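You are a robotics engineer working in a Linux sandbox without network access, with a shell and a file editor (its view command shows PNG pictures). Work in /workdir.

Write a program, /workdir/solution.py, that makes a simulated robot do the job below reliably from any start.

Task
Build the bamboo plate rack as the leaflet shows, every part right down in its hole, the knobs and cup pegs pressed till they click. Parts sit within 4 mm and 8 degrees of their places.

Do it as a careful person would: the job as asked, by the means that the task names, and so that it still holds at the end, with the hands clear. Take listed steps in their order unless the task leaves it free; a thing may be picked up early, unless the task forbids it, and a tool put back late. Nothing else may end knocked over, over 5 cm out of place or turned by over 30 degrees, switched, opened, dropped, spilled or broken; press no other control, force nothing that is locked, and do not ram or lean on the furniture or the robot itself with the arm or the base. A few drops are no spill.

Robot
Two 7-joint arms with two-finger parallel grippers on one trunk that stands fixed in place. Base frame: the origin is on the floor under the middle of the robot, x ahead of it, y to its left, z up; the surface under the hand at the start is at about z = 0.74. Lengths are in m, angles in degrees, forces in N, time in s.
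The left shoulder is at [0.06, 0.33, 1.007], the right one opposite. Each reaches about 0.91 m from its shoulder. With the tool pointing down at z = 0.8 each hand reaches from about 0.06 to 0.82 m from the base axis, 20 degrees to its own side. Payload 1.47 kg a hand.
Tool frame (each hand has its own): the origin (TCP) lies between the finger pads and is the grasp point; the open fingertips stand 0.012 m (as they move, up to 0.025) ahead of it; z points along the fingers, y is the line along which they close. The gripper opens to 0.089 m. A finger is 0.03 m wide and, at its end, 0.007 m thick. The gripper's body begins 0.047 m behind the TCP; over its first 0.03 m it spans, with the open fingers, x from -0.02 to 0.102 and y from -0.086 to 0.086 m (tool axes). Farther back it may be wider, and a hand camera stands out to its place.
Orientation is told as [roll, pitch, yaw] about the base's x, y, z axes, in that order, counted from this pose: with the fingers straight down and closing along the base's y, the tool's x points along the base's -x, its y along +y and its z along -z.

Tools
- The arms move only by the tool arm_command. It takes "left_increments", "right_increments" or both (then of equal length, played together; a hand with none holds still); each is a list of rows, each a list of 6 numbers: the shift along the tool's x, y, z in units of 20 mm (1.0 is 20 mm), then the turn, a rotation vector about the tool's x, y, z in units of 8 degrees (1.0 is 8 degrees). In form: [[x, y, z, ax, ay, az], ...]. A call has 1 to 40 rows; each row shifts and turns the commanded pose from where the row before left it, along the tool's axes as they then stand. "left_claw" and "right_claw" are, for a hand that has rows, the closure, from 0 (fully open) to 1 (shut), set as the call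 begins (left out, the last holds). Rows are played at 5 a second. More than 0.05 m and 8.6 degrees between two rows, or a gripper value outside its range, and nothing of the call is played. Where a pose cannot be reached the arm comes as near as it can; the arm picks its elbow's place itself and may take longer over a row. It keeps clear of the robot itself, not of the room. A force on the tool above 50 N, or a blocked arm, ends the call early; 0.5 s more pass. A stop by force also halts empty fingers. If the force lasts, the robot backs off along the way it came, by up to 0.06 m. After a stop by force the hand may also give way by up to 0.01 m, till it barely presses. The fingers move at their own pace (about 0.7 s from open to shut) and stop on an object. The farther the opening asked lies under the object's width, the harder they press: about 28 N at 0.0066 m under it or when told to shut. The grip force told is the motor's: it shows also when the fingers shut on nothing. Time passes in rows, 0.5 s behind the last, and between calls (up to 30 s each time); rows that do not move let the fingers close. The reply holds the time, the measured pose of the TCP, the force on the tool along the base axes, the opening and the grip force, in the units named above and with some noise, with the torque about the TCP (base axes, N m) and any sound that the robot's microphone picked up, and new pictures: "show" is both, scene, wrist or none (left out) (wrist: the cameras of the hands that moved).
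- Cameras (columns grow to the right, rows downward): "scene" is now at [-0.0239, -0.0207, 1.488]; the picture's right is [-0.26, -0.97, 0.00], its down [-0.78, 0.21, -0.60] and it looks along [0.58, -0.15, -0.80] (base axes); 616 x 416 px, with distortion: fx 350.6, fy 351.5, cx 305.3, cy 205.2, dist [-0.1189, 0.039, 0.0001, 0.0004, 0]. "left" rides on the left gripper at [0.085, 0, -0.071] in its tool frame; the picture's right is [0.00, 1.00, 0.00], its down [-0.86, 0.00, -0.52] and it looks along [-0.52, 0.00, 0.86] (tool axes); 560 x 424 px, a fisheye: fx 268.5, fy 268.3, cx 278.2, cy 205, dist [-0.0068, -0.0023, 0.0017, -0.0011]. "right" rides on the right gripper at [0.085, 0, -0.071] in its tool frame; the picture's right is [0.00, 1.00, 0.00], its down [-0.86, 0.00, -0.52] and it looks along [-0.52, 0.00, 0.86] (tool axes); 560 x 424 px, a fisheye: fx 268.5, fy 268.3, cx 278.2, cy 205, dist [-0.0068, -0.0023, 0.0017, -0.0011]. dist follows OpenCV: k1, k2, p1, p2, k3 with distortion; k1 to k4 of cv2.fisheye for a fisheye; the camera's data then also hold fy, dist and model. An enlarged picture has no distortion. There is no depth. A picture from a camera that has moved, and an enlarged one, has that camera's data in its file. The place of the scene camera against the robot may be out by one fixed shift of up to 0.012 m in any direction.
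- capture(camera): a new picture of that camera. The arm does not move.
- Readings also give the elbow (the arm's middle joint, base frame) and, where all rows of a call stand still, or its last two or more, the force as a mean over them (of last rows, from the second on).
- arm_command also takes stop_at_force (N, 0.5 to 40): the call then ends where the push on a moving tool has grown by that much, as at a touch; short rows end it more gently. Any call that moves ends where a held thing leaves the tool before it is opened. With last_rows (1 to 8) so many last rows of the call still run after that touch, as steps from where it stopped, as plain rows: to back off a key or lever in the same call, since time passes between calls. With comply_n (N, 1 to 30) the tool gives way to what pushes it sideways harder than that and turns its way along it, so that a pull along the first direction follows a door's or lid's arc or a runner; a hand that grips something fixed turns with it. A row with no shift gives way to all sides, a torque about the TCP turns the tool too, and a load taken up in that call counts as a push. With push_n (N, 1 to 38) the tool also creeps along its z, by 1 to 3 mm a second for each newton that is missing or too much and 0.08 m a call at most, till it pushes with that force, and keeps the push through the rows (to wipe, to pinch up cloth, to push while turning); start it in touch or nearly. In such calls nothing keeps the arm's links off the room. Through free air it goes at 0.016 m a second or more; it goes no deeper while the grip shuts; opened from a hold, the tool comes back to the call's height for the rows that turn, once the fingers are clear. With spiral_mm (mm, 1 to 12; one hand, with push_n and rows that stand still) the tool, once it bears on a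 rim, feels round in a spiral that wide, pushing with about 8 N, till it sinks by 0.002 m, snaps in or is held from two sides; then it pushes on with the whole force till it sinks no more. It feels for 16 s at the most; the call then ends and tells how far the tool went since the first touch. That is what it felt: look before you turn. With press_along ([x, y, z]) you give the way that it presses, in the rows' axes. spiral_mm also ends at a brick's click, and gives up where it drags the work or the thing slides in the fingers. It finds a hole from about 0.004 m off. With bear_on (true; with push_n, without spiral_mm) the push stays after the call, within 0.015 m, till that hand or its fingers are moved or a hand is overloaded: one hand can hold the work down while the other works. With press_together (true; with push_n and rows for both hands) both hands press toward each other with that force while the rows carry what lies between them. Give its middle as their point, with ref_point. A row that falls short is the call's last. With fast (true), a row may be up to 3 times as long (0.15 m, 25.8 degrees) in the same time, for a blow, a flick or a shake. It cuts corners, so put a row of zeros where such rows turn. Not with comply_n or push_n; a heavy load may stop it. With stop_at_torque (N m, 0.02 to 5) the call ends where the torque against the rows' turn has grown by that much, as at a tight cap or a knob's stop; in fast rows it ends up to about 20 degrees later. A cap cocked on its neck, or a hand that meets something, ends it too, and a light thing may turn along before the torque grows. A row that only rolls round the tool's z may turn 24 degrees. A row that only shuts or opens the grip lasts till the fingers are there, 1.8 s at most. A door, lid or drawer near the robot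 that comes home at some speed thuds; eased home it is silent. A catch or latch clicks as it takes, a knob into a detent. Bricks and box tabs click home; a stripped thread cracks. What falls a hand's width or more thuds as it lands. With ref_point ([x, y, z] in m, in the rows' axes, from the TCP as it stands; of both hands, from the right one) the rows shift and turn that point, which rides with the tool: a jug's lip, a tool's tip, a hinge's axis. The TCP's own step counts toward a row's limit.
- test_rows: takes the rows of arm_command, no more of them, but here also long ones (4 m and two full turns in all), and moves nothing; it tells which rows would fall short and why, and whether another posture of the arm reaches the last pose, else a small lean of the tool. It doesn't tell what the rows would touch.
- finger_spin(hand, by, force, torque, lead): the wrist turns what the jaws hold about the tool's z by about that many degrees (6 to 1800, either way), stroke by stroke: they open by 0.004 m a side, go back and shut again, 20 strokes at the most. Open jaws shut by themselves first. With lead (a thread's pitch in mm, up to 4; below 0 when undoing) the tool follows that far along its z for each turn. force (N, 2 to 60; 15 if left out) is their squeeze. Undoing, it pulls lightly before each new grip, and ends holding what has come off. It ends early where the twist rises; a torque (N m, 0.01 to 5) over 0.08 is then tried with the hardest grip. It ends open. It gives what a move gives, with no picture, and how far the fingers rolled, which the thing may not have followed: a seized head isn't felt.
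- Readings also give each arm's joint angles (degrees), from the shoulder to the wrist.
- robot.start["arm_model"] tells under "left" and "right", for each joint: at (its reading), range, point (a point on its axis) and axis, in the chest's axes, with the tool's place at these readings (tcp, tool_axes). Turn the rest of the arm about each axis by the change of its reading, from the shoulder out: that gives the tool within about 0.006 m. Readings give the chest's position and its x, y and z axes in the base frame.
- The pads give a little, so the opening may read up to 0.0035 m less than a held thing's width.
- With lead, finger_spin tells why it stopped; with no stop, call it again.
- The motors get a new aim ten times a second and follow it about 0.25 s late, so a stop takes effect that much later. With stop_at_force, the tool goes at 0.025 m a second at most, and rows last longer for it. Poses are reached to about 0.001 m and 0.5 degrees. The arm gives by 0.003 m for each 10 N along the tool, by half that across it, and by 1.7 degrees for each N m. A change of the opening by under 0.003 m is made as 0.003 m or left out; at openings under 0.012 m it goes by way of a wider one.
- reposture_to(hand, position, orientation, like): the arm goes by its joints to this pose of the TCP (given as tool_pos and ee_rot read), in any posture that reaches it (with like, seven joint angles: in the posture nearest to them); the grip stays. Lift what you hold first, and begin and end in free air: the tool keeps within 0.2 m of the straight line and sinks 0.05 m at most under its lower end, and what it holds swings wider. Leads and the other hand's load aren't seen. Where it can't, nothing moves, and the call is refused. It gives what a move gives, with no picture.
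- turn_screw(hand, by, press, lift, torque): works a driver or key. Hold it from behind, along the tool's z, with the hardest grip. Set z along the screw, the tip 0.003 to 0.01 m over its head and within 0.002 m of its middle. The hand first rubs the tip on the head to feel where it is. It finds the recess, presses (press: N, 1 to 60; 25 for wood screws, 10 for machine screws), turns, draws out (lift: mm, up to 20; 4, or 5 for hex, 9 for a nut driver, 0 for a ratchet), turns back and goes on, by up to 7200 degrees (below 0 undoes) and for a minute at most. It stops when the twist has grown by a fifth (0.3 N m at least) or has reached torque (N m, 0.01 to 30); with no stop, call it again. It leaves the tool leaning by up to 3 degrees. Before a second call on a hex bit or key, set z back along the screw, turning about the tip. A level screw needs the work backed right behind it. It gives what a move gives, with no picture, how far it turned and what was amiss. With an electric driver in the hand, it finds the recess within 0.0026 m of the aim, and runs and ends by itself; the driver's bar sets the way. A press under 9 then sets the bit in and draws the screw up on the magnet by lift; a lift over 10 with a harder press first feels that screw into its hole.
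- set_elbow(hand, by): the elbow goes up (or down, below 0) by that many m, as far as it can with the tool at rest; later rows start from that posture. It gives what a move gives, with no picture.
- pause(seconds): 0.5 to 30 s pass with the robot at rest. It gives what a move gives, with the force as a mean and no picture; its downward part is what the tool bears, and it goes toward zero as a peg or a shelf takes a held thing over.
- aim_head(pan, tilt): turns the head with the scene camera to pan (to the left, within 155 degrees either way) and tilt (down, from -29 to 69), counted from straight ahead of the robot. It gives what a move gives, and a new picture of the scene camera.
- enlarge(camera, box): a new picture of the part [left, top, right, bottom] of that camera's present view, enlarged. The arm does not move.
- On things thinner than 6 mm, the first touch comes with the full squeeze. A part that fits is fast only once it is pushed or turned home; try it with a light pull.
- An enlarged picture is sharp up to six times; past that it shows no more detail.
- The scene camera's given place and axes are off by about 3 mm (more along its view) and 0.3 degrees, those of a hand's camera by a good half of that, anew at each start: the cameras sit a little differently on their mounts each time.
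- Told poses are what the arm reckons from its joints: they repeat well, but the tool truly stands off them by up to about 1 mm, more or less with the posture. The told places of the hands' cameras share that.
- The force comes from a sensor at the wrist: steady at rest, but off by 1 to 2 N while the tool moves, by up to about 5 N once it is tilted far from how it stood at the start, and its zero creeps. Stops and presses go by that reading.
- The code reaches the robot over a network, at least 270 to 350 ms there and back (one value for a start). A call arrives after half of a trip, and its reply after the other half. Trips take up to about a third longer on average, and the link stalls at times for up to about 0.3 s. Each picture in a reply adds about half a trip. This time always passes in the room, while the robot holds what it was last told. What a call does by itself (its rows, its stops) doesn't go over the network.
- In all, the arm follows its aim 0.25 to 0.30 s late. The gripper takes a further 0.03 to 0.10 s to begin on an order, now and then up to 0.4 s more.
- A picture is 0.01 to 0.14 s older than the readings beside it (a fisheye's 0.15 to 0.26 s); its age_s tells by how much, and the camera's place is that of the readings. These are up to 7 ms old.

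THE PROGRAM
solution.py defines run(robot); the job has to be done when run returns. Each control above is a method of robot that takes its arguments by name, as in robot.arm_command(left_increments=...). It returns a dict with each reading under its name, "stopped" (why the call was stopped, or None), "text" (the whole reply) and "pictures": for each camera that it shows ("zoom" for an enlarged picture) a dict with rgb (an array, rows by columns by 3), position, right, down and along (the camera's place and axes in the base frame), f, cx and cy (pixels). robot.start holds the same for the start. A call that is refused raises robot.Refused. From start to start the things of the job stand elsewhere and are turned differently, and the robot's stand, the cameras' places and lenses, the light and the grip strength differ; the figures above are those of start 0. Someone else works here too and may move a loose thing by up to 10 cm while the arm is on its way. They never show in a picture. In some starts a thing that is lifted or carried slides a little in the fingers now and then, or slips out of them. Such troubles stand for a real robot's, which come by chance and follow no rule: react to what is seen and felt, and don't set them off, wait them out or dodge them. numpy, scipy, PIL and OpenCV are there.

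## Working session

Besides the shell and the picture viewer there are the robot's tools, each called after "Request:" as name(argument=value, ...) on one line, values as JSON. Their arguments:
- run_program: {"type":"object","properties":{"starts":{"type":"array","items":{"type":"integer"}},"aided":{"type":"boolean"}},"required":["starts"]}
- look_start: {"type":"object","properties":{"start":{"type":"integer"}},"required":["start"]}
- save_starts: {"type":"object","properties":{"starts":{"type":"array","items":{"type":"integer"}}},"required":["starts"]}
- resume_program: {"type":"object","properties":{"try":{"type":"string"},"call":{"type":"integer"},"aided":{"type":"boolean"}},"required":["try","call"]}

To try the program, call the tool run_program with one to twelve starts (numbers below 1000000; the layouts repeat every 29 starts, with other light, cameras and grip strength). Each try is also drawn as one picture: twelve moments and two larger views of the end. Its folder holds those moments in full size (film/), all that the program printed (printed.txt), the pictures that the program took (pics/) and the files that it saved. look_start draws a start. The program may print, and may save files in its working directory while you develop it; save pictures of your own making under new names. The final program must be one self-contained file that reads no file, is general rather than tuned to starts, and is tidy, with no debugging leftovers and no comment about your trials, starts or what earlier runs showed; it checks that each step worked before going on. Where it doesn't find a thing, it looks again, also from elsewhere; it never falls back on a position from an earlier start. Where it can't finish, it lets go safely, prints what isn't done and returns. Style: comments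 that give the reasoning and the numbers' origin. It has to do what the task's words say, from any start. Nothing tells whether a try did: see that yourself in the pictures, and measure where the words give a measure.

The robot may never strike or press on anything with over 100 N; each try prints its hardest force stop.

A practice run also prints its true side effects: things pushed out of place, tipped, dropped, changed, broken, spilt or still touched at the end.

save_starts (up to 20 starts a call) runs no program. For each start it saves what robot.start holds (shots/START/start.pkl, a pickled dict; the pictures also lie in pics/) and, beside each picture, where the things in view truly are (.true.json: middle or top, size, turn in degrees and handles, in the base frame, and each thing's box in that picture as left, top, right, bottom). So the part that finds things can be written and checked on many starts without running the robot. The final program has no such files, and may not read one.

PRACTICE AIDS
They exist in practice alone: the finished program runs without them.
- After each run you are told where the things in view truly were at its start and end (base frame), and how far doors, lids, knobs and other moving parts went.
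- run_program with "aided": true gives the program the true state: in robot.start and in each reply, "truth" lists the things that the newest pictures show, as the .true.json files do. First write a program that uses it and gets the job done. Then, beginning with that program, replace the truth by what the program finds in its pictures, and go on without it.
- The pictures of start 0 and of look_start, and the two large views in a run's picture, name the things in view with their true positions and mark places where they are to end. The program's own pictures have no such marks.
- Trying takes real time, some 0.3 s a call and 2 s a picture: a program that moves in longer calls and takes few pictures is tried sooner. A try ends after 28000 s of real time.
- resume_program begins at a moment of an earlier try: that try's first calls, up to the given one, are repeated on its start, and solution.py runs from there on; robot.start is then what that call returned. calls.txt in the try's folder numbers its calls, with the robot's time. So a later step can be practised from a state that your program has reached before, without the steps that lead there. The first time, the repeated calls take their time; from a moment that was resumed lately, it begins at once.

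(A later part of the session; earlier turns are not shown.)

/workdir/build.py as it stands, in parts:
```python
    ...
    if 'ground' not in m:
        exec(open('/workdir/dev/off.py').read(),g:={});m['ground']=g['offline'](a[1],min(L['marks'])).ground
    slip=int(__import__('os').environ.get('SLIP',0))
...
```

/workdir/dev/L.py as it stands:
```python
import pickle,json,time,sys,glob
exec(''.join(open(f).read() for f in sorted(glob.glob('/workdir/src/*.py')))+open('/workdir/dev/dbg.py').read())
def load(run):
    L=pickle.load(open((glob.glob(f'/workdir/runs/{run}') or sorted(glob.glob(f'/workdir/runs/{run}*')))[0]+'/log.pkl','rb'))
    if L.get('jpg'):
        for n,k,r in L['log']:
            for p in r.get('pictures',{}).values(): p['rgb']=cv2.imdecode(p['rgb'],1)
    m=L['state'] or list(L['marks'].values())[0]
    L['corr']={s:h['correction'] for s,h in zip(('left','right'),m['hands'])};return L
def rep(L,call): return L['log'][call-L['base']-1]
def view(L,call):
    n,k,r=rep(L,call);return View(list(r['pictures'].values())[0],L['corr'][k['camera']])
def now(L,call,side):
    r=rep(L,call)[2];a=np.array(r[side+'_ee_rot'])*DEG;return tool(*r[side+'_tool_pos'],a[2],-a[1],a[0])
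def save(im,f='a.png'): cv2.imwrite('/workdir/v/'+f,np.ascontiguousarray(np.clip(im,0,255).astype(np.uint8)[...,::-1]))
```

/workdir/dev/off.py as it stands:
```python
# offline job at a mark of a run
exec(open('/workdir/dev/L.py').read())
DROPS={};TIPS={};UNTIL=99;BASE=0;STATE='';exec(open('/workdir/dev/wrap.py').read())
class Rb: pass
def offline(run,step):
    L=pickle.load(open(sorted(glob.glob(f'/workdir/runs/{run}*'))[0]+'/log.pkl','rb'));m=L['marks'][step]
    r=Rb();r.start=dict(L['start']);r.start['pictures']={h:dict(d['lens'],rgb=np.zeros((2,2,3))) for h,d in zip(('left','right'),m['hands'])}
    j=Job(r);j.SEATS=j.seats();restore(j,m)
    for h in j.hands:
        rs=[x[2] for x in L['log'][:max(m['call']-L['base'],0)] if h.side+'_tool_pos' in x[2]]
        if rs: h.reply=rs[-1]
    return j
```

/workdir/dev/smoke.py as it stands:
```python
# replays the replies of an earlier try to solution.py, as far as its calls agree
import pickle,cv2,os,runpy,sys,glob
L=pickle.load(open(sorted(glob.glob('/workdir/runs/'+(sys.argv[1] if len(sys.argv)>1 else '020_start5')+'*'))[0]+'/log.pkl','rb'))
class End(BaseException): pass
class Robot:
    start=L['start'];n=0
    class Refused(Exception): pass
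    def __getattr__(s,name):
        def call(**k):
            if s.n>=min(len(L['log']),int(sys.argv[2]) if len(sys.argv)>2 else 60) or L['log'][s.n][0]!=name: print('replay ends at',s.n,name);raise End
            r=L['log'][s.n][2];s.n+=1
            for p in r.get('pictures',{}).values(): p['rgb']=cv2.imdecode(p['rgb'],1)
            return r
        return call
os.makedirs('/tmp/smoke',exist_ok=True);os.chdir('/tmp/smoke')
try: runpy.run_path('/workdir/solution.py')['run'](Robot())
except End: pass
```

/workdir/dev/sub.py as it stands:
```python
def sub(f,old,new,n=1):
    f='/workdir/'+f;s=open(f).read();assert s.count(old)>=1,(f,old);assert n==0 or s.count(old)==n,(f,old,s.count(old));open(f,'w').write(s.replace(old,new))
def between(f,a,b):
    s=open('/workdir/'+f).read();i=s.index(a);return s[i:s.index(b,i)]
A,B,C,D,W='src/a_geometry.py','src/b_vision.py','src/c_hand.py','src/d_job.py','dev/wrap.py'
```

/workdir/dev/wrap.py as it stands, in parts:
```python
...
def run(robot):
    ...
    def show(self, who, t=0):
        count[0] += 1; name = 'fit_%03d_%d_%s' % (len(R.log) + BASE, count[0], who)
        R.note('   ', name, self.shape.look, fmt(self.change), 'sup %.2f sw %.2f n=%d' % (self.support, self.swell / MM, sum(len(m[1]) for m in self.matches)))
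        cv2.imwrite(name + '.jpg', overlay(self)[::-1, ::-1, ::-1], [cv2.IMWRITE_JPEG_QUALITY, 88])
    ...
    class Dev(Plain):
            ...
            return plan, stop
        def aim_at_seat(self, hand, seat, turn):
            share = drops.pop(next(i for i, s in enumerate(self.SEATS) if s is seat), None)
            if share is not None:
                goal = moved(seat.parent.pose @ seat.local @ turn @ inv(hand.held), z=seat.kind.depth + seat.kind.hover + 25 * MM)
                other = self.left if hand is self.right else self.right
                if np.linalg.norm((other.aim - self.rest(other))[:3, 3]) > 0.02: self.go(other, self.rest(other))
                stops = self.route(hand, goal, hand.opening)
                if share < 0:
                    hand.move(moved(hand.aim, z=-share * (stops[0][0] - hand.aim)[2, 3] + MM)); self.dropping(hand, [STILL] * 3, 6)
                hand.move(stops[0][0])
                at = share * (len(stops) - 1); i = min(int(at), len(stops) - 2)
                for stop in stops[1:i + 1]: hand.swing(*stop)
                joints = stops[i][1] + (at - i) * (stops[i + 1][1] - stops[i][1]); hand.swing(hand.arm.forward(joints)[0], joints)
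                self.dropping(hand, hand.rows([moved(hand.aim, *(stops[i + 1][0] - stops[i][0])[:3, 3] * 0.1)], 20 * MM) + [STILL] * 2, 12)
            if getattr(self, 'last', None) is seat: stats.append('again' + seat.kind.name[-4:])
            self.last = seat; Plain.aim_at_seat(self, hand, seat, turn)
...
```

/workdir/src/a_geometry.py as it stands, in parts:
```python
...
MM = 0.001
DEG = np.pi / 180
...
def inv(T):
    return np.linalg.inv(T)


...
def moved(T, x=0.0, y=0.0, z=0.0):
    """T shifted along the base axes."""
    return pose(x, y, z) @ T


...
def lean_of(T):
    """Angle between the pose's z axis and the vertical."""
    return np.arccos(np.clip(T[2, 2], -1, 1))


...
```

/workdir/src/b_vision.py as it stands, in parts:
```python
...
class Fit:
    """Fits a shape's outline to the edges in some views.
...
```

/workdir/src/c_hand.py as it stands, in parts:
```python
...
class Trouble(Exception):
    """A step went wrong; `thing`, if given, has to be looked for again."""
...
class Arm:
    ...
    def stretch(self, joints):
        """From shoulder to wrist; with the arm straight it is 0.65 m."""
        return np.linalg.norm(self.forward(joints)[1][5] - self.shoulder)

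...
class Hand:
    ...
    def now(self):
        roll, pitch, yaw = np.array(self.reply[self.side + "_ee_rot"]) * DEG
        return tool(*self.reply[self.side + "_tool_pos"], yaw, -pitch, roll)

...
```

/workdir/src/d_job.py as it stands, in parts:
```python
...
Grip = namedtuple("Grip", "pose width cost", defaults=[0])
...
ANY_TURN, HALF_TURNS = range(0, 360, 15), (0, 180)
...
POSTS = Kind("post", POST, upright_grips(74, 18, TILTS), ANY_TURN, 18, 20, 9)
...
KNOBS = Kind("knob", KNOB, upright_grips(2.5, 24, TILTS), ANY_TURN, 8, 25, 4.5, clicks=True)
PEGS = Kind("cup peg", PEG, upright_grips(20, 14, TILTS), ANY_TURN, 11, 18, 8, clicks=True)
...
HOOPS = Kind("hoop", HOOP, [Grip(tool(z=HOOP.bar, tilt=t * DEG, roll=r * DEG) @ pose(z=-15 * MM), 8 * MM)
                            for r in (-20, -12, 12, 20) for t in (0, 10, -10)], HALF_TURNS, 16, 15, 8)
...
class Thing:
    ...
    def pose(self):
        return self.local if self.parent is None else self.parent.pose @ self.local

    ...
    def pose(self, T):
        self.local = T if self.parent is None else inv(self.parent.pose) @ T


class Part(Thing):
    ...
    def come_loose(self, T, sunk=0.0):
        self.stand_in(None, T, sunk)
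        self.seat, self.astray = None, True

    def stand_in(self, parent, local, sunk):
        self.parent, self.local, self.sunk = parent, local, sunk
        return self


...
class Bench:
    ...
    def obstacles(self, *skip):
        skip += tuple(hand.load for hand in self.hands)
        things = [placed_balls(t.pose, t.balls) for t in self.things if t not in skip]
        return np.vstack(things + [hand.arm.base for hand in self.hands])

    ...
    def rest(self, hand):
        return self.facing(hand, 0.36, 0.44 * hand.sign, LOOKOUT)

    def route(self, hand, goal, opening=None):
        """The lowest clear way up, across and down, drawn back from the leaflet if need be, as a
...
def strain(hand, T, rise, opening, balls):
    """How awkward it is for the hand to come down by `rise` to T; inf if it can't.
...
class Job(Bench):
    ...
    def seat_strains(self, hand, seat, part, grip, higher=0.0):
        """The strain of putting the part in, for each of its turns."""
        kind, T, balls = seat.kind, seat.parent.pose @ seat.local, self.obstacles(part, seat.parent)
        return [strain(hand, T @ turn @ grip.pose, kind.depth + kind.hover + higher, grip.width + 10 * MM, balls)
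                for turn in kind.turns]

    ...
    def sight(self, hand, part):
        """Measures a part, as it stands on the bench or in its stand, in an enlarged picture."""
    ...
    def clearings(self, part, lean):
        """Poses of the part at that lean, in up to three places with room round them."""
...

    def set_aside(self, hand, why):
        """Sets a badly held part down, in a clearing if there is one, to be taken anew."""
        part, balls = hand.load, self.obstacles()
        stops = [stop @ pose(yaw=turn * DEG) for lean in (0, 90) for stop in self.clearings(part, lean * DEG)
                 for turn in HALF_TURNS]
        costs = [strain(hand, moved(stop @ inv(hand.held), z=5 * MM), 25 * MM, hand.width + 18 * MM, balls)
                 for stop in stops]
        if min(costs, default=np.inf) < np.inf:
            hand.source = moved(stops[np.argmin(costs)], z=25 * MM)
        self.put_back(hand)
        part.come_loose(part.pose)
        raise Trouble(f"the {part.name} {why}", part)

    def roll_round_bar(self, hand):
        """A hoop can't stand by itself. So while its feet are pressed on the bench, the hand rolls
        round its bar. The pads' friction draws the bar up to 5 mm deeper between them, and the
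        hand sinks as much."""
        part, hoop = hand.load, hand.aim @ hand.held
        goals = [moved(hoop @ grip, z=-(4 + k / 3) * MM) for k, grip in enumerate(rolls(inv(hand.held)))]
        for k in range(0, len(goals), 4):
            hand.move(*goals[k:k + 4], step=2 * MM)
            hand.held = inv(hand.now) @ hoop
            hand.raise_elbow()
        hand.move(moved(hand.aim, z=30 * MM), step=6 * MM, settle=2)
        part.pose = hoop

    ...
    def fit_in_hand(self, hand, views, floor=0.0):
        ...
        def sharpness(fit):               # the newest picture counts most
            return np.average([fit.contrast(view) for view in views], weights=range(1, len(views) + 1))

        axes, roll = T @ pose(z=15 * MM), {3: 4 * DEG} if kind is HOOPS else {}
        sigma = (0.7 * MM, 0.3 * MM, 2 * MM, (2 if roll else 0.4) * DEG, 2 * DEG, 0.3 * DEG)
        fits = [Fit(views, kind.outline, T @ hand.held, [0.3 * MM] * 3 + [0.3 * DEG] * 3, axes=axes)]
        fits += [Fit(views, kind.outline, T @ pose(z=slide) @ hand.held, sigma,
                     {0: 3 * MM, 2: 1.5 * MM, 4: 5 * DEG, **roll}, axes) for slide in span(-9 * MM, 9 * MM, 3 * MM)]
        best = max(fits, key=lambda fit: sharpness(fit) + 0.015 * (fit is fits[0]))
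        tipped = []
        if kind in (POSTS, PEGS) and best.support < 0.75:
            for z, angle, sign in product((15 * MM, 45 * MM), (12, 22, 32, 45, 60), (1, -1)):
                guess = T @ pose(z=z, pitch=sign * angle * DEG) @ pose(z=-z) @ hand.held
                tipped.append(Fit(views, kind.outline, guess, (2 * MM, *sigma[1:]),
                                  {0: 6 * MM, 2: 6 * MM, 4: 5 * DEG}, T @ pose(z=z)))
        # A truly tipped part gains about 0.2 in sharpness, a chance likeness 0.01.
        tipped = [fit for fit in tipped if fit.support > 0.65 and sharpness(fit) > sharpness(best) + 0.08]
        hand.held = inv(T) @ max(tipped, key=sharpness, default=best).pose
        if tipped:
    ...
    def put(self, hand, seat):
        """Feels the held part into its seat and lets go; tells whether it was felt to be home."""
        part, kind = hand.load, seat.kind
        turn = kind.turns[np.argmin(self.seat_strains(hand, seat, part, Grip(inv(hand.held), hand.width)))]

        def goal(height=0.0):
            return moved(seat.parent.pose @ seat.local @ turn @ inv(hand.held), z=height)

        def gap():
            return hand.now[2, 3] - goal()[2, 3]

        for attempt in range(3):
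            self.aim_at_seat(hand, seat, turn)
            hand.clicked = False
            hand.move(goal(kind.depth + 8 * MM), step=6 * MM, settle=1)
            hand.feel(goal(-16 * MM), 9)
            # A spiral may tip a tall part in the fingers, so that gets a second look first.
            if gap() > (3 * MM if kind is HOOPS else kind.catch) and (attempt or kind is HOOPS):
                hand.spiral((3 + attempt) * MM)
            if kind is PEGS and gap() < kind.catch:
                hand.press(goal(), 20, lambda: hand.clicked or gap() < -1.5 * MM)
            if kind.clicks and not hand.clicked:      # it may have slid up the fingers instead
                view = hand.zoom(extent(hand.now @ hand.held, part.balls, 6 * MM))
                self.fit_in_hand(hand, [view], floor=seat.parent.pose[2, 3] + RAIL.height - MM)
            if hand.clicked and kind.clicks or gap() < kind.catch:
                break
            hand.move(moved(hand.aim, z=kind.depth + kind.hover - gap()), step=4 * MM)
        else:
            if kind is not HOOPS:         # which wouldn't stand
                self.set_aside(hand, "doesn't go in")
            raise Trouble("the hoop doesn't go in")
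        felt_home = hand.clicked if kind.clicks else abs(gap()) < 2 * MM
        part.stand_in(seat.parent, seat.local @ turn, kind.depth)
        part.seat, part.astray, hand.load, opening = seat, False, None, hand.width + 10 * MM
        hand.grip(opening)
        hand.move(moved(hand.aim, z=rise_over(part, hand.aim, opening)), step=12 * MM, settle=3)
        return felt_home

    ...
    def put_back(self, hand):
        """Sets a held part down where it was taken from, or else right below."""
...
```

```bash
cd /workdir && cat > /tmp/e5.py <<'E'
exec(open('/workdir/dev/sub.py').read())
old=between(D,'        tipped = []\n','    def aim_at_seat')
sub(D,old,'''        slender, tipped = kind in (POSTS, PEGS), []
        if slender and best.support < 0.75:
            for z, angle, sign in product((15 * MM, 45 * MM), (12, 22, 32, 45, 60), (1, -1)):
                guess = T @ pose(z=z, pitch=sign * angle * DEG) @ pose(z=-z) @ hand.held
                tipped.append(Fit(views, kind.outline, guess, (2 * MM, *sigma[1:]),
                                  {0: 6 * MM, 2: 6 * MM, 4: 5 * DEG}, T @ pose(z=z)))
        # A truly tipped part gains about 0.2 in sharpness, a chance likeness 0.01.
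        tipped = [fit for fit in tipped if fit.support > 0.6 and sharpness(fit) > sharpness(best) + 0.08]
        before, hand.held = hand.held, inv(T) @ max(tipped, key=sharpness, default=best).pose
        if slender and lean_of(inv(before) @ hand.held) > 9 * DEG:
            self.set_aside(hand, "has tipped in the fingers")

''')
sub(D,'''        turn = kind.turns[np.argmin(self.seat_strains(hand, seat, part, Grip(inv(hand.held), hand.width)))]

        def goal(height=0.0):
            return moved(seat.parent.pose @ seat.local @ turn @ inv(hand.held), z=height)

        def gap():
            return hand.now[2, 3] - goal()[2, 3]

''','''        strains = self.seat_strains(hand, seat, part, Grip(inv(hand.held), hand.width))

        def goal(height=0.0):
            return moved(seat.parent.pose @ seat.local @ turn @ inv(hand.held), z=height)

        def gap():
            return hand.now[2, 3] - goal()[2, 3]

        for cost, turn in sorted(zip(strains, kind.turns), key=itemgetter(0)):
            if cost < np.inf and self.route(hand, goal(kind.depth + kind.hover + 25 * MM)):
                break
        else:
            self.set_aside(hand, "has no way to its seat as it is held")
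''')
old=between(D,'    def set_aside(','    def roll_round_bar')
sub(D,old,'''    def set_aside(self, hand, why):
        """Sets a badly held part down to be taken anew: in a clearing, or else, as a hoop always,
        where it was taken from."""
        part, balls = hand.load, self.obstacles()
        stops = [stop @ pose(yaw=turn * DEG) for lean in (0, 90) for stop in self.clearings(part, lean * DEG)
                 for turn in HALF_TURNS if part.kind is not HOOPS]
        costs = [strain(hand, moved(stop @ inv(hand.held), z=5 * MM), 25 * MM, hand.width + 18 * MM, balls)
                 for stop in stops]
        if min(costs, default=np.inf) < np.inf:
            hand.source = moved(stops[np.argmin(costs)], z=25 * MM)
        self.put_back(hand)
        part.come_loose(part.pose)
        raise Trouble(f"the {part.name} {why}", part)

''')
sub(D,'''            if kind is not HOOPS:         # which wouldn't stand
''','''            if kind is not HOOPS:         # which would miss the holes of its stand as well
''')
E
python3 /tmp/e5.py; cat > /tmp/p33.py <<'E'
exec(open('/workdir/dev/off.py').read())
for run,call in (('038_start33',80),('038_start34',None),('038_start30',None),('038_start32',None)):
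    L=load(run);j=offline(run,2)
    call=call or next(c for c in range(L['marks'][2]['call']+1,200) if rep(L,c)[0]=='enlarge')
    side=rep(L,call)[1]['camera'];h=getattr(j,side);h.reply=rep(L,call-1)[2];h.zoom=lambda p:view(L,call)
    init=Fit.__init__
    def lf(s,*a,**k): init(s,*a,**k);print('  sup %.2f'%s.support,end='')
    Fit.__init__=lf
    try: j.sight(h,j.rail);print(' ok')
    except Trouble as e: print(' ',e)
    Fit.__init__=init
E
python3 /tmp/p33.py; python3 build.py 6 038_start36 4
```

```text
  sup 0.73  sup 0.95  sup 0.58  the cup rail isn't where it was
  sup 0.99  sup 0.66  sup 0.84 ok
  sup 0.98  sup 0.82  sup 0.65 ok
  sup 0.97  sup 0.67  sup 0.82 ok
resume 038_start36 call 180
```

Request:
resume_program(try="038_start36", call=180)

```text
start 36: the program ran to its end; ended at 532 s after 68 calls; force stops 0; side effects: none; picture: runs/042_start36/film.png
truly, at the start (base frame, m): plate rack frame middle [0.594, 0.024, 0.758], turned -93.0 degrees; plate hoop middle [0.389, 0.328, 0.791], turned -2.0 degrees; plate hoop middle [0.429, 0.327, 0.791], turned -2.0 degrees; plate hoop middle [0.469, 0.326, 0.791], turned -2.0 degrees; plate hoop middle [0.509, 0.325, 0.791], turned -2.0 degrees; plate hoop middle [0.549, 0.324, 0.791], turned -2.0 degrees; plate hoop middle [0.589, 0.323, 0.791], turned -2.0 degrees; plate hoop middle [0.629, 0.322, 0.791], turned -2.0 degrees; cup rail middle [0.44, 0.041, 0.748], turned -94.0 degrees; rack post middle [0.662, -0.231, 0.813], turned -99.0 degrees; rack post middle [0.652, -0.29, 0.813], turned -99.0 degrees; spoon pot middle [0.439, -0.423, 0.782], turned 95.0 degrees; post knob middle [0.435, -0.194, 0.751], turned 77.0 degrees; post knob middle [0.425, -0.355,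 0.751], turned -36.0 degrees; cup peg middle [0.603, -0.221, 0.787], turned -99.0 degrees; cup peg middle [0.593, -0.28, 0.787], turned -99.0 degrees
truly, at the end (base frame, m): plate rack frame middle [0.594, 0.024, 0.758], turned -93.0 degrees; plate hoop middle [0.389, 0.328, 0.791], turned -2.0 degrees; plate hoop middle [0.429, 0.327, 0.791], turned -2.0 degrees; plate hoop middle [0.469, 0.326, 0.791], turned -2.0 degrees; plate hoop middle [0.509, 0.325, 0.791], turned -2.0 degrees; plate hoop middle [0.549, 0.324, 0.791], turned -2.0 degrees; plate hoop middle [0.589, 0.323, 0.791], turned -2.0 degrees; plate hoop middle [0.629, 0.322, 0.791], turned -2.0 degrees; cup rail middle [0.666, 0.019, 0.876], turned -93.0 degrees; rack post middle [0.657, -0.13, 0.825], turned -97.0 degrees; rack post middle [0.674, 0.169, 0.825], turned -78.0 degrees; spoon pot middle [0.439, -0.423, 0.782], turned 95.0 degrees; post knob middle [0.657, -0.13, 0.895], turned 73.0 degrees; post knob middle [0.674, 0.169, 0.895], turned 79.0 degrees; cup peg middle [0.603, -0.221, 0.787], turned -99.0 degrees; cup peg middle [0.593, -0.28, 0.787], turned -99.0 degrees
The rack is built.
 t=532
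```

```bash
cd /workdir && cat > /tmp/p36.py <<'E'
exec(open('/workdir/dev/off.py').read())
L=load('038_start36');j=offline('038_start36',4);h=j.right
h.reply=rep(L,200)[2];h.aim=h.now
k=[t for t in j.things if t.kind is KNOBS and t.seat is None][0];k.stand_in(j.rail,j.SEATS[4].local,8*MM)
print('stretch',h.arm.stretch(h.joints))
t=time.time();r=j.route(h,j.rest(h));print(time.time()-t,[np.round(T[:3,3],3) for T,_ in r] if r else None)
E
python3 /tmp/p36.py; python3 build.py && python3 dev/smoke.py
```

```text
stretch 0.6477163674113045
0.037600040435791016 [array([0.65 , 0.153, 0.949]), array([ 0.36, -0.44,  1.08])]
replay ends at 40 arm_command
 t=80
```

Request:
run_program(starts=[42,43,44,45,46,47,48,58,59,60,61,62])

```text
start 42: the program ran to its end; ended at 960 s after 445 calls; force stops 0; side effects: none; picture: runs/043_start42/film.png
truly, at the start (base frame, m): plate rack frame middle [0.59, -0.026, 0.758], turned -98.0 degrees; plate hoop middle [0.454, 0.23, 0.791], turned 12.0 degrees; plate hoop middle [0.493, 0.238, 0.791], turned 12.0 degrees; plate hoop middle [0.532, 0.246, 0.791], turned 12.0 degrees; plate hoop middle [0.572, 0.254, 0.791], turned 12.0 degrees; plate hoop middle [0.611, 0.262, 0.791], turned 12.0 degrees; plate hoop middle [0.65, 0.27, 0.791], turned 12.0 degrees; plate hoop middle [0.689, 0.279, 0.791], turned 12.0 degrees; cup rail middle [0.435, -0.047, 0.748], turned -93.0 degrees; rack post middle [0.655, -0.266, 0.813], turned -93.0 degrees; rack post middle [0.653, -0.326, 0.813], turned -93.0 degrees; spoon pot middle [0.479, -0.48, 0.782], turned -135.0 degrees; post knob middle [0.403, -0.259, 0.751], turned 38.0 degrees; post knob middle [0.48, -0.409, 0.751], turned -132.0 degrees; cup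 peg middle [0.595, -0.264, 0.787], turned -93.0 degrees; cup peg middle [0.593, -0.324, 0.787], turned -93.0 degrees
truly, at the end (base frame, m): plate rack frame middle [0.59, -0.026, 0.758], turned -98.0 degrees; plate hoop middle [0.551, -0.091, 0.807], turned 83.0 degrees; plate hoop middle [0.556, -0.055, 0.807], turned -98.0 degrees; plate hoop middle [0.56, -0.019, 0.807], turned -98.0 degrees; plate hoop middle [0.566, 0.016, 0.807], turned 82.0 degrees; plate hoop middle [0.57, 0.052, 0.807], turned 82.0 degrees; plate hoop middle [0.575, 0.088, 0.807], turned -98.0 degrees; plate hoop middle [0.58, 0.123, 0.807], turned -98.0 degrees; cup rail middle [0.661, -0.036, 0.876], turned -98.0 degrees; rack post middle [0.641, -0.184, 0.825], turned -156.0 degrees; rack post middle [0.681, 0.113, 0.825], turned -81.0 degrees; spoon pot middle [0.544, -0.148, 0.802], turned -37.0 degrees; post knob middle [0.681, 0.113, 0.895], turned -148.0 degrees; post knob middle [0.641, -0.184, 0.895], turned -21.0 degrees; cup peg middle [0.657, -0.066, 0.911], turned -97.0 degrees; cup peg middle [0.649, -0.128, 0.911], turned -97.0 degrees
The rack is built.
sphoop17/20s pushhoop t=960

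start 43: the program ran to its end; ended at 1019 s after 485 calls; force stops 0; side effects: none; picture: runs/043_start43/film.png
truly, at the start (base frame, m): plate rack frame middle [0.564, -0.098, 0.758], turned -97.0 degrees; plate hoop middle [0.395, 0.199, 0.791], turned -4.0 degrees; plate hoop middle [0.435, 0.196, 0.791], turned -4.0 degrees; plate hoop middle [0.475, 0.193, 0.791], turned -4.0 degrees; plate hoop middle [0.515, 0.191, 0.791], turned -4.0 degrees; plate hoop middle [0.555, 0.188, 0.791], turned -4.0 degrees; plate hoop middle [0.595, 0.185, 0.791], turned -4.0 degrees; plate hoop middle [0.635, 0.182, 0.791], turned -4.0 degrees; cup rail middle [0.415, -0.151, 0.748], turned -91.0 degrees; rack post middle [0.643, -0.4, 0.813], turned -92.0 degrees; rack post middle [0.641, -0.46, 0.813], turned -92.0 degrees; spoon pot middle [0.427, -0.502, 0.782], turned -150.0 degrees; post knob middle [0.561, -0.334, 0.751], turned 77.0 degrees; post knob middle [0.489, -0.325, 0.751], turned -78.0 degrees; cup peg middle [0.583, -0.398, 0.787], turned -92.0 degrees; cup peg middle [0.581, -0.457, 0.787], turned -92.0 degrees
truly, at the end (base frame, m): plate rack frame middle [0.564, -0.098, 0.758], turned -97.0 degrees; plate hoop middle [0.525, -0.164, 0.807], turned -97.0 degrees; plate hoop middle [0.529, -0.128, 0.807], turned -97.0 degrees; plate hoop middle [0.535, -0.092, 0.807], turned -97.0 degrees; plate hoop middle [0.539, -0.056, 0.807], turned -97.0 degrees; plate hoop middle [0.543, -0.021, 0.807], turned -97.0 degrees; plate hoop middle [0.548, 0.015, 0.807], turned -97.0 degrees; plate hoop middle [0.552, 0.051, 0.807], turned -97.0 degrees; cup rail middle [0.635, -0.107, 0.876], turned -97.0 degrees; rack post middle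 [0.653, 0.042, 0.825], turned -37.0 degrees; rack post middle [0.617, -0.256, 0.825], turned -67.0 degrees; spoon pot middle [0.519, -0.222, 0.802], turned -97.0 degrees; post knob middle [0.617, -0.256, 0.895], turned 144.0 degrees; post knob middle [0.653, 0.042, 0.895], turned 21.0 degrees; cup peg middle [0.624, -0.2, 0.911], turned 22.0 degrees; cup peg middle [0.639, -0.077, 0.911], turned 25.0 degrees
Trying again: the cup peg has slipped out of the fingers.
The rack is built.
f peg92 f peg88 f peg0 again peg t=1019

start 44: the program ran to its end; ended at 964 s after 448 calls; force stops 0; side effects: none; picture: runs/043_start44/film.png
truly, at the start (base frame, m): plate rack frame middle [0.51, 0.028, 0.758], turned -96.0 degrees; plate hoop middle [0.439, 0.313, 0.791], turned 2.0 degrees; plate hoop middle [0.479, 0.315, 0.791], turned 2.0 degrees; plate hoop middle [0.519, 0.316, 0.791], turned 2.0 degrees; plate hoop middle [0.559, 0.317, 0.791], turned 2.0 degrees; plate hoop middle [0.599, 0.318, 0.791], turned 2.0 degrees; plate hoop middle [0.639, 0.319, 0.791], turned 2.0 degrees; plate hoop middle [0.679, 0.32, 0.791], turned 2.0 degrees; cup rail middle [0.346, 0.03, 0.748], turned -92.0 degrees; rack post middle [0.56, -0.21, 0.813], turned -83.0 degrees; rack post middle [0.567, -0.27, 0.813], turned -83.0 degrees; spoon pot middle [0.403, -0.379, 0.782], turned -15.0 degrees; post knob middle [0.375, -0.222, 0.751], turned -83.0 degrees; post knob middle [0.375, -0.287, 0.751], turned 145.0 degrees; cup peg middle [0.5, -0.217, 0.787], turned -83.0 degrees; cup peg middle [0.507, -0.276, 0.787], turned -83.0 degrees
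truly, at the end (base frame, m): plate rack frame middle [0.51, 0.028, 0.758], turned -96.0 degrees; plate hoop middle [0.472, -0.039, 0.807], turned 84.0 degrees; plate hoop middle [0.476, -0.003, 0.807], turned -96.0 degrees; plate hoop middle [0.48, 0.033, 0.807], turned -96.0 degrees; plate hoop middle [0.484, 0.069, 0.807], turned 84.0 degrees; plate hoop middle [0.488, 0.105, 0.807], turned 84.0 degrees; plate hoop middle [0.491, 0.14, 0.807], turned -96.0 degrees; plate hoop middle [0.496, 0.176, 0.807], turned -96.0 degrees; cup rail middle [0.581, 0.019, 0.876], turned -96.0 degrees; rack post middle [0.565, -0.129, 0.825], turned -9.0 degrees; rack post middle [0.597, 0.169, 0.825], turned -69.0 degrees; spoon pot middle [0.466, -0.096, 0.802], turned -6.0 degrees; post knob middle [0.565, -0.129, 0.895], turned -19.0 degrees; post knob middle [0.597, 0.169, 0.895], turned -128.0 degrees; cup peg middle [0.578, -0.012, 0.911], turned -85.0 degrees; cup peg middle [0.591, 0.112, 0.911], turned 36.0 degrees
The rack is built.
sphoop19/20s pushhoop t=964

start 45: the program ran to its end; ended at 894 s after 434 calls; force stops 0; side effects: none; picture: runs/043_start45/film.png
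truly, at the start (base frame, m): plate rack frame middle [0.483, -0.003, 0.758], turned -77.0 degrees; plate hoop middle [0.311, 0.257, 0.791], turned 2.0 degrees; plate hoop middle [0.351, 0.259, 0.791], turned 2.0 degrees; plate hoop middle [0.391, 0.26, 0.791], turned 2.0 degrees; plate hoop middle [0.431, 0.261, 0.791], turned 2.0 degrees; plate hoop middle [0.471, 0.262, 0.791], turned 2.0 degrees; plate hoop middle [0.511, 0.263, 0.791], turned 2.0 degrees; plate hoop middle [0.551, 0.265, 0.791], turned 2.0 degrees; cup rail middle [0.31, 0.008, 0.748], turned -93.0 degrees; rack post middle [0.562, -0.248, 0.813], turned -86.0 degrees; rack post middle [0.566, -0.308, 0.813], turned -86.0 degrees; spoon pot middle [0.306, -0.355, 0.782], turned 64.0 degrees; post knob middle [0.296, -0.204, 0.751], turned -92.0 degrees; post knob middle [0.473, -0.393, 0.751], turned 108.0 degrees; cup peg middle [0.502, -0.252, 0.787], turned -86.0 degrees; cup peg middle [0.506, -0.312, 0.787], turned -86.0 degrees
truly, at the end (base frame, m): plate rack frame middle [0.483, -0.003, 0.758], turned -77.0 degrees; plate hoop middle [0.461, -0.042, 0.807], turned 103.0 degrees; plate hoop middle [0.469, -0.078, 0.807], turned 103.0 degrees; plate hoop middle [0.453, -0.007, 0.807], turned -77.0 degrees; plate hoop middle [0.446, 0.026, 0.807], turned -77.0 degrees; plate hoop middle [0.438, 0.063, 0.807], turned -77.0 degrees; plate hoop middle [0.422, 0.133, 0.807], turned 103.0 degrees; plate hoop middle [0.43, 0.096, 0.807], turned 103.0 degrees; cup rail middle [0.553, 0.012, 0.876], turned -77.0 degrees; rack post middle [0.586, -0.134, 0.825], turned -75.0 degrees; rack post middle [0.52, 0.159, 0.825], turned -120.0 degrees; spoon pot middle [0.482, -0.134, 0.802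], turned -28.0 degrees; post knob middle [0.52, 0.159, 0.895], turned 56.0 degrees; post knob middle [0.586, -0.134, 0.895], turned 31.0 degrees; cup peg middle [0.56, -0.018, 0.911], turned -76.0 degrees; cup peg middle [0.533, 0.103, 0.911], turned -75.0 degrees
The rack is built.
slidknob[0,1,3] t=894

start 46: the program ran to its end; ended at 867 s after 437 calls; force stops 0; side effects: none; picture: runs/043_start46/film.png
truly, at the start (base frame, m): plate rack frame middle [0.533, -0.056, 0.758], turned -80.0 degrees; plate hoop middle [0.426, 0.205, 0.791], turned 4.0 degrees; plate hoop middle [0.466, 0.208, 0.791], turned 4.0 degrees; plate hoop middle [0.506, 0.211, 0.791], turned 4.0 degrees; plate hoop middle [0.546, 0.214, 0.791], turned 4.0 degrees; plate hoop middle [0.585, 0.217, 0.791], turned 4.0 degrees; plate hoop middle [0.625, 0.22, 0.791], turned 4.0 degrees; plate hoop middle [0.665, 0.223, 0.791], turned 4.0 degrees; cup rail middle [0.366, -0.045, 0.748], turned -94.0 degrees; rack post middle [0.598, -0.315, 0.813], turned -90.0 degrees; rack post middle [0.599, -0.375, 0.813], turned -90.0 degrees; spoon pot middle [0.353, -0.456, 0.782], turned -93.0 degrees; post knob middle [0.347, -0.32, 0.751], turned 127.0 degrees; post knob middle [0.394, -0.326, 0.751], turned -102.0 degrees; cup peg middle [0.538, -0.316, 0.787], turned -90.0 degrees; cup peg middle [0.539, -0.376, 0.787], turned -90.0 degrees
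truly, at the end (base frame, m): plate rack frame middle [0.534, -0.056, 0.758], turned -80.0 degrees; plate hoop middle [0.517, -0.13, 0.807], turned -80.0 degrees; plate hoop middle [0.51, -0.095, 0.807], turned -80.0 degrees; plate hoop middle [0.504, -0.059, 0.807], turned -80.0 degrees; plate hoop middle [0.497, -0.024, 0.807], turned -80.0 degrees; plate hoop middle [0.49, 0.011, 0.807], turned -79.0 degrees; plate hoop middle [0.484, 0.047, 0.807], turned -80.0 degrees; plate hoop middle [0.478, 0.082, 0.807], turned -80.0 degrees; cup rail middle [0.604, -0.044, 0.876], turned -80.0 degrees; rack post middle [0.577, 0.104, 0.825], turned -34.0 degrees; rack post middle [0.631, -0.191, 0.825], turned -140.0 degrees; spoon pot middle [0.528, -0.187, 0.802], turned 97.0 degrees; post knob middle [0.631, -0.191, 0.895], turned -43.0 degrees; post knob middle [0.577, 0.104, 0.895], turned -2.0 degrees; cup peg middle [0.621, -0.135, 0.911], turned -95.0 degrees; cup peg middle [0.61, -0.074, 0.911], turned 26.0 degrees
The rack is built.
 t=867

start 47: the program ran to its end; ended at 921 s after 447 calls; force stops 0; side effects: none; picture: runs/043_start47/film.png
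truly, at the start (base frame, m): plate rack frame middle [0.512, -0.033, 0.758], turned -89.0 degrees; plate hoop middle [0.296, 0.294, 0.791], turned -1.0 degrees; plate hoop middle [0.336, 0.293, 0.791], turned -1.0 degrees; plate hoop middle [0.376, 0.293, 0.791], turned -1.0 degrees; plate hoop middle [0.416, 0.292, 0.791], turned -1.0 degrees; plate hoop middle [0.456, 0.291, 0.791], turned -1.0 degrees; plate hoop middle [0.496, 0.29, 0.791], turned -1.0 degrees; plate hoop middle [0.536, 0.289, 0.791], turned -1.0 degrees; cup rail middle [0.325, -0.038, 0.748], turned -89.0 degrees; rack post middle [0.544, -0.253, 0.813], turned -91.0 degrees; rack post middle [0.543, -0.313, 0.813], turned -91.0 degrees; spoon pot middle [0.595, -0.409, 0.782], turned 95.0 degrees; post knob middle [0.373, -0.078, 0.751], turned -107.0 degrees; post knob middle [0.34, -0.33, 0.751], turned 11.0 degrees; cup peg middle [0.484, -0.252, 0.787], turned -91.0 degrees; cup peg middle [0.483, -0.312, 0.787], turned -91.0 degrees
truly, at the end (base frame, m): plate rack frame middle [0.511, -0.033, 0.758], turned -89.0 degrees; plate hoop middle [0.482, -0.067, 0.807], turned 91.0 degrees; plate hoop middle [0.483, -0.103, 0.807], turned 91.0 degrees; plate hoop middle [0.482, -0.031, 0.807], turned -89.0 degrees; plate hoop middle [0.48, 0.005, 0.807], turned -89.0 degrees; plate hoop middle [0.48, 0.041, 0.807], turned -89.0 degrees; plate hoop middle [0.479, 0.077, 0.807], turned -89.0 degrees; plate hoop middle [0.479, 0.113, 0.807], turned -89.0 degrees; cup rail middle [0.584, -0.032, 0.876], turned -89.0 degrees; rack post middle [0.586, -0.182, 0.825], turned -147.0 degrees; rack post middle [0.581, 0.118, 0.825], turned -56.0 degrees; spoon pot middle [0.485, -0.161,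 0.802], turned 140.0 degrees; post knob middle [0.581, 0.118, 0.895], turned -46.0 degrees; post knob middle [0.586, -0.182, 0.895], turned -168.0 degrees; cup peg middle [0.584, -0.063, 0.911], turned -88.0 degrees; cup peg middle [0.585, -0.125, 0.911], turned -88.0 degrees
The rack is built.
againpost sphoop17/20s pushhoop t=921

start 48: the program ran to its end; ended at 1102 s after 518 calls; force stops 0; side effects: none; picture: runs/043_start48/film.png
truly, at the start (base frame, m): plate rack frame middle [0.501, 0.045, 0.758], turned -84.0 degrees; plate hoop middle [0.384, 0.327, 0.791], turned 5.0 degrees; plate hoop middle [0.424, 0.331, 0.791], turned 5.0 degrees; plate hoop middle [0.464, 0.335, 0.791], turned 5.0 degrees; plate hoop middle [0.504, 0.338, 0.791], turned 5.0 degrees; plate hoop middle [0.543, 0.342, 0.791], turned 5.0 degrees; plate hoop middle [0.583, 0.346, 0.791], turned 5.0 degrees; plate hoop middle [0.623, 0.35, 0.791], turned 5.0 degrees; cup rail middle [0.292, 0.021, 0.748], turned -89.0 degrees; rack post middle [0.554, -0.227, 0.813], turned -77.0 degrees; rack post middle [0.568, -0.285, 0.813], turned -77.0 degrees; spoon pot middle [0.353, -0.428, 0.782], turned -176.0 degrees; post knob middle [0.369, -0.189, 0.751], turned 46.0 degrees; post knob middle [0.271, -0.282, 0.751], turned 5.0 degrees; cup peg middle [0.496, -0.241, 0.787], turned -77.0 degrees; cup peg middle [0.509, -0.299, 0.787], turned -77.0 degrees
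truly, at the end (base frame, m): plate rack frame middle [0.501, 0.045, 0.758], turned -84.0 degrees; plate hoop middle [0.478, -0.027, 0.807], turned 96.0 degrees; plate hoop middle [0.475, 0.009, 0.807], turned -85.0 degrees; plate hoop middle [0.471, 0.045, 0.807], turned -84.0 degrees; plate hoop middle [0.468, 0.08, 0.807], turned -84.0 degrees; plate hoop middle [0.464, 0.116, 0.807], turned 96.0 degrees; plate hoop middle [0.46, 0.154, 0.807], turned -84.0 degrees; plate hoop middle [0.457, 0.188, 0.807], turned -84.0 degrees; cup rail middle [0.572, 0.053, 0.876], turned -84.0 degrees; rack post middle [0.558, 0.202, 0.825], turned -13.0 degrees; rack post middle [0.587, -0.097, 0.825], turned -130.0 degrees; spoon pot middle [0.484, -0.084, 0.802], turned 160.0 degrees; post knob middle [0.587, -0.097, 0.895], turned 52.0 degrees; post knob middle [0.558, 0.202, 0.895], turned -153.0 degrees; cup peg middle [0.563, 0.145, 0.911], turned 14.0 degrees; cup peg middle [0.569, 0.083, 0.911], turned 37.0 degrees
Trying again: the cup rail isn't where it was.
  found True cup rail [ 68. -10.]
Trying again: the cup peg has tipped in the fingers.
Trying again: the hoop has slipped out of the fingers.
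The rack is built.
tipped f peg0 again peg slidhoop[-1,1,-4] slidhoop[1,0,-6] slidhoop[-1,0,-5] fhoop0 againhoop slidhoop[-5,2,-3] sphoop17/20s pushhoop pushhoop t=1101

start 58: the program ran to its end; ended at 901 s after 431 calls; force stops 0; side effects: none; picture: runs/043_start58/film.png
truly, at the start (base frame, m): plate rack frame middle [0.498, -0.094, 0.758], turned -89.0 degrees; plate hoop middle [0.406, 0.193, 0.791], turned -9.0 degrees; plate hoop middle [0.446, 0.187, 0.791], turned -9.0 degrees; plate hoop middle [0.485, 0.181, 0.791], turned -9.0 degrees; plate hoop middle [0.525, 0.175, 0.791], turned -9.0 degrees; plate hoop middle [0.564, 0.169, 0.791], turned -9.0 degrees; plate hoop middle [0.604, 0.163, 0.791], turned -9.0 degrees; plate hoop middle [0.643, 0.157, 0.791], turned -9.0 degrees; cup rail middle [0.356, -0.116, 0.748], turned -82.0 degrees; rack post middle [0.6, -0.355, 0.813], turned -90.0 degrees; rack post middle [0.6, -0.415, 0.813], turned -90.0 degrees; spoon pot middle [0.54, -0.565, 0.782], turned 54.0 degrees; post knob middle [0.416, -0.416, 0.751], turned -123.0 degrees; post knob middle [0.365, -0.354, 0.751], turned -4.0 degrees; cup peg middle [0.54, -0.355, 0.787], turned -90.0 degrees; cup peg middle [0.54, -0.415, 0.787], turned -90.0 degrees
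truly, at the end (base frame, m): plate rack frame middle [0.498, -0.094, 0.758], turned -89.0 degrees; plate hoop middle [0.468, -0.164, 0.807], turned -89.0 degrees; plate hoop middle [0.468, -0.128, 0.807], turned -89.0 degrees; plate hoop middle [0.467, -0.092, 0.807], turned -89.0 degrees; plate hoop middle [0.467, -0.056, 0.807], turned -89.0 degrees; plate hoop middle [0.467, -0.02, 0.807], turned -89.0 degrees; plate hoop middle [0.466, 0.052, 0.807], turned -89.0 degrees; plate hoop middle [0.467, 0.016, 0.807], turned 91.0 degrees; cup rail middle [0.57, -0.092, 0.876], turned -89.0 degrees; rack post middle [0.568, 0.057, 0.825], turned -42.0 degrees; rack post middle [0.571, -0.243, 0.825], turned -73.0 degrees; spoon pot middle [0.469, -0.221, 0.802], turned 114.0 degrees; post knob middle [0.568, 0.057, 0.895], turned -135.0 degrees; post knob middle [0.571, -0.243, 0.895], turned 66.0 degrees; cup peg middle [0.571, -0.185, 0.911], turned 17.0 degrees; cup peg middle [0.569, -0.061, 0.911], turned 33.0 degrees
The rack is built.
slidhoop[0,-2,-4] t=901

start 59: the program ran to its end; ended at 915 s after 449 calls; force stops 0; side effects: none; picture: runs/043_start59/film.png
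truly, at the start (base frame, m): plate rack frame middle [0.474, -0.018, 0.758], turned -87.0 degrees; plate hoop middle [0.405, 0.231, 0.791], turned 12.0 degrees; plate hoop middle [0.445, 0.239, 0.791], turned 12.0 degrees; plate hoop middle [0.484, 0.247, 0.791], turned 12.0 degrees; plate hoop middle [0.523, 0.256, 0.791], turned 12.0 degrees; plate hoop middle [0.562, 0.264, 0.791], turned 12.0 degrees; plate hoop middle [0.601, 0.272, 0.791], turned 12.0 degrees; plate hoop middle [0.64, 0.28, 0.791], turned 12.0 degrees; cup rail middle [0.286, 0.009, 0.748], turned -89.0 degrees; rack post middle [0.559, -0.246, 0.813], turned -84.0 degrees; rack post middle [0.565, -0.306, 0.813], turned -84.0 degrees; spoon pot middle [0.358, -0.419, 0.782], turned 60.0 degrees; post knob middle [0.305, -0.219, 0.751], turned 109.0 degrees; post knob middle [0.3, -0.315, 0.751], turned -170.0 degrees; cup peg middle [0.499, -0.253, 0.787], turned -84.0 degrees; cup peg middle [0.505, -0.312, 0.787], turned -84.0 degrees
truly, at the end (base frame, m): plate rack frame middle [0.474, -0.018, 0.758], turned -87.0 degrees; plate hoop middle [0.447, -0.089, 0.807], turned 93.0 degrees; plate hoop middle [0.446, -0.053, 0.807], turned -87.0 degrees; plate hoop middle [0.444, -0.017, 0.807], turned -87.0 degrees; plate hoop middle [0.442, 0.019, 0.807], turned -87.0 degrees; plate hoop middle [0.44, 0.055, 0.807], turned -87.0 degrees; plate hoop middle [0.439, 0.091, 0.807], turned -87.0 degrees; plate hoop middle [0.436, 0.126, 0.807], turned -87.0 degrees; cup rail middle [0.546, -0.015, 0.876], turned -87.0 degrees; rack post middle [0.553, -0.165, 0.825], turned -70.0 degrees; rack post middle [0.538, 0.135, 0.825], turned -56.0 degrees; spoon pot middle [0.451, -0.147,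 0.802], turned -117.0 degrees; post knob middle [0.553, -0.165, 0.895], turned -68.0 degrees; post knob middle [0.538, 0.135, 0.895], turned 13.0 degrees; cup peg middle [0.547, -0.046, 0.911], turned -86.0 degrees; cup peg middle [0.541, 0.078, 0.911], turned 50.0 degrees
The rack is built.
sphoop16/20s pushhoop sphoop16/5s sphoop16/6s t=915

start 60: the program ran to its end; ended at 874 s after 431 calls; force stops 0; side effects: none; picture: runs/043_start60/film.png
truly, at the start (base frame, m): plate rack frame middle [0.546, -0.121, 0.758], turned -90.0 degrees; plate hoop middle [0.352, 0.189, 0.791], turned -5.0 degrees; plate hoop middle [0.392, 0.186, 0.791], turned -5.0 degrees; plate hoop middle [0.432, 0.182, 0.791], turned -5.0 degrees; plate hoop middle [0.472, 0.179, 0.791], turned -5.0 degrees; plate hoop middle [0.512, 0.175, 0.791], turned -5.0 degrees; plate hoop middle [0.552, 0.172, 0.791], turned -5.0 degrees; plate hoop middle [0.592, 0.168, 0.791], turned -5.0 degrees; cup rail middle [0.378, -0.116, 0.748], turned 73.0 degrees; rack post middle [0.604, -0.375, 0.813], turned -96.0 degrees; rack post middle [0.598, -0.435, 0.813], turned -96.0 degrees; spoon pot middle [0.462, -0.523, 0.782], turned -54.0 degrees; post knob middle [0.33, -0.33, 0.751], turned 85.0 degrees; post knob middle [0.399, -0.435, 0.751], turned 102.0 degrees; cup peg middle [0.544, -0.369, 0.787], turned -96.0 degrees; cup peg middle [0.538, -0.429, 0.787], turned -96.0 degrees
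truly, at the end (base frame, m): plate rack frame middle [0.546, -0.121, 0.758], turned -90.0 degrees; plate hoop middle [0.516, -0.191, 0.807], turned -90.0 degrees; plate hoop middle [0.516, -0.155, 0.807], turned -90.0 degrees; plate hoop middle [0.516, -0.119, 0.807], turned -90.0 degrees; plate hoop middle [0.516, -0.083, 0.807], turned -90.0 degrees; plate hoop middle [0.516, -0.047, 0.807], turned -90.0 degrees; plate hoop middle [0.514, 0.025, 0.807], turned -90.0 degrees; plate hoop middle [0.516, -0.011, 0.807], turned 90.0 degrees; cup rail middle [0.618, -0.121, 0.876], turned 90.0 degrees; rack post middle [0.619, -0.27, 0.825], turned -85.0 degrees; rack post middle [0.616, 0.03, 0.825], turned -130.0 degrees; spoon pot middle [0.517, -0.249, 0.802], turned 7.0 degrees; post knob middle [0.619, -0.27, 0.895], turned -49.0 degrees; post knob middle [0.617, 0.03, 0.895], turned 148.0 degrees; cup peg middle [0.618, -0.152, 0.911], turned -101.0 degrees; cup peg middle [0.618, -0.214, 0.911], turned 20.0 degrees
The rack is built.
 t=873

start 61: the program ran to its end; ended at 958 s after 465 calls; force stops 0; side effects: none; picture: runs/043_start61/film.png
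truly, at the start (base frame, m): plate rack frame middle [0.55, -0.032, 0.758], turned -94.0 degrees; plate hoop middle [0.547, 0.294, 0.791], turned -8.0 degrees; plate hoop middle [0.586, 0.289, 0.791], turned -8.0 degrees; plate hoop middle [0.626, 0.283, 0.791], turned -8.0 degrees; plate hoop middle [0.666, 0.278, 0.791], turned -8.0 degrees; plate hoop middle [0.705, 0.272, 0.791], turned -8.0 degrees; plate hoop middle [0.745, 0.267, 0.791], turned -8.0 degrees; plate hoop middle [0.784, 0.261, 0.791], turned -8.0 degrees; cup rail middle [0.401, 0.01, 0.748], turned -94.0 degrees; rack post middle [0.65, -0.307, 0.813], turned -98.0 degrees; rack post middle [0.642, -0.367, 0.813], turned -98.0 degrees; spoon pot middle [0.438, -0.375, 0.782], turned -98.0 degrees; post knob middle [0.435, -0.243, 0.751], turned -22.0 degrees; post knob middle [0.408, -0.311, 0.751], turned -146.0 degrees; cup peg middle [0.591, -0.299, 0.787], turned -98.0 degrees; cup peg middle [0.583, -0.359, 0.787], turned -98.0 degrees
truly, at the end (base frame, m): plate rack frame middle [0.551, -0.032, 0.758], turned -94.0 degrees; plate hoop middle [0.516, -0.1, 0.807], turned -94.0 degrees; plate hoop middle [0.518, -0.064, 0.807], turned -94.0 degrees; plate hoop middle [0.52, -0.028, 0.807], turned -94.0 degrees; plate hoop middle [0.523, 0.008, 0.807], turned -94.0 degrees; plate hoop middle [0.526, 0.044, 0.807], turned -94.0 degrees; plate hoop middle [0.528, 0.079, 0.807], turned -94.0 degrees; plate hoop middle [0.531, 0.115, 0.807], turned -94.0 degrees; cup rail middle [0.622, -0.038, 0.876], turned -94.0 degrees; rack post middle [0.611, -0.188, 0.825], turned -152.0 degrees; rack post middle [0.633, 0.112, 0.825], turned -123.0 degrees; spoon pot middle [0.511, -0.158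, 0.802], turned -12.0 degrees; post knob middle [0.633, 0.112, 0.895], turned -61.0 degrees; post knob middle [0.611, -0.188, 0.895], turned -122.0 degrees; cup peg middle [0.62, -0.069, 0.911], turned -92.0 degrees; cup peg middle [0.616, -0.131, 0.911], turned -92.0 degrees
The rack is built.
pushhoop sphoop17/20s pushhoop sphoop15/5s t=958

start 62: the program ran to its end; ended at 967 s after 479 calls; force stops 0; side effects: none; picture: runs/043_start62/film.png
truly, at the start (base frame, m): plate rack frame middle [0.526, -0.104, 0.758], turned -83.0 degrees; plate hoop middle [0.383, 0.195, 0.791], turned -6.0 degrees; plate hoop middle [0.423, 0.191, 0.791], turned -6.0 degrees; plate hoop middle [0.463, 0.187, 0.791], turned -6.0 degrees; plate hoop middle [0.502, 0.183, 0.791], turned -6.0 degrees; plate hoop middle [0.542, 0.178, 0.791], turned -6.0 degrees; plate hoop middle [0.582, 0.174, 0.791], turned -6.0 degrees; plate hoop middle [0.622, 0.17, 0.791], turned -6.0 degrees; cup rail middle [0.365, -0.13, 0.748], turned -90.0 degrees; rack post middle [0.624, -0.397, 0.813], turned -104.0 degrees; rack post middle [0.609, -0.455, 0.813], turned -104.0 degrees; spoon pot middle [0.362, -0.393, 0.782], turned 90.0 degrees; post knob middle [0.428, -0.322, 0.751], turned 179.0 degrees; post knob middle [0.422, -0.482, 0.751], turned 68.0 degrees; cup peg middle [0.566, -0.382, 0.787], turned -104.0 degrees; cup peg middle [0.551, -0.44, 0.787], turned -104.0 degrees
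truly, at the end (base frame, m): plate rack frame middle [0.526, -0.104, 0.758], turned -83.0 degrees; plate hoop middle [0.505, -0.177, 0.807], turned -83.0 degrees; plate hoop middle [0.5, -0.141, 0.807], turned -83.0 degrees; plate hoop middle [0.496, -0.105, 0.807], turned -83.0 degrees; plate hoop middle [0.492, -0.07, 0.807], turned -83.0 degrees; plate hoop middle [0.488, -0.034, 0.807], turned -83.0 degrees; plate hoop middle [0.479, 0.037, 0.807], turned 97.0 degrees; plate hoop middle [0.484, 0.002, 0.807], turned 97.0 degrees; cup rail middle [0.598, -0.096, 0.876], turned -83.0 degrees; rack post middle [0.615, -0.245, 0.825], turned -84.0 degrees; rack post middle [0.579, 0.053, 0.825], turned -139.0 degrees; spoon pot middle [0.512, -0.235, 0.802], turned -83.0 degrees; post knob middle [0.615, -0.245, 0.895], turned -129.0 degrees; post knob middle [0.579, 0.053, 0.895], turned -116.0 degrees; cup peg middle [0.601, -0.127, 0.911], turned -173.0 degrees; cup peg middle [0.609, -0.189, 0.911], turned -99.0 degrees
Trying again: the cup peg has slipped out of the fingers.
The rack is built.
f peg89 f peg0 again peg slidhoop[0,-1,-4] sphoop15/3s slidhoop[1,-1,-5] sphoop15/4s t=967
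```

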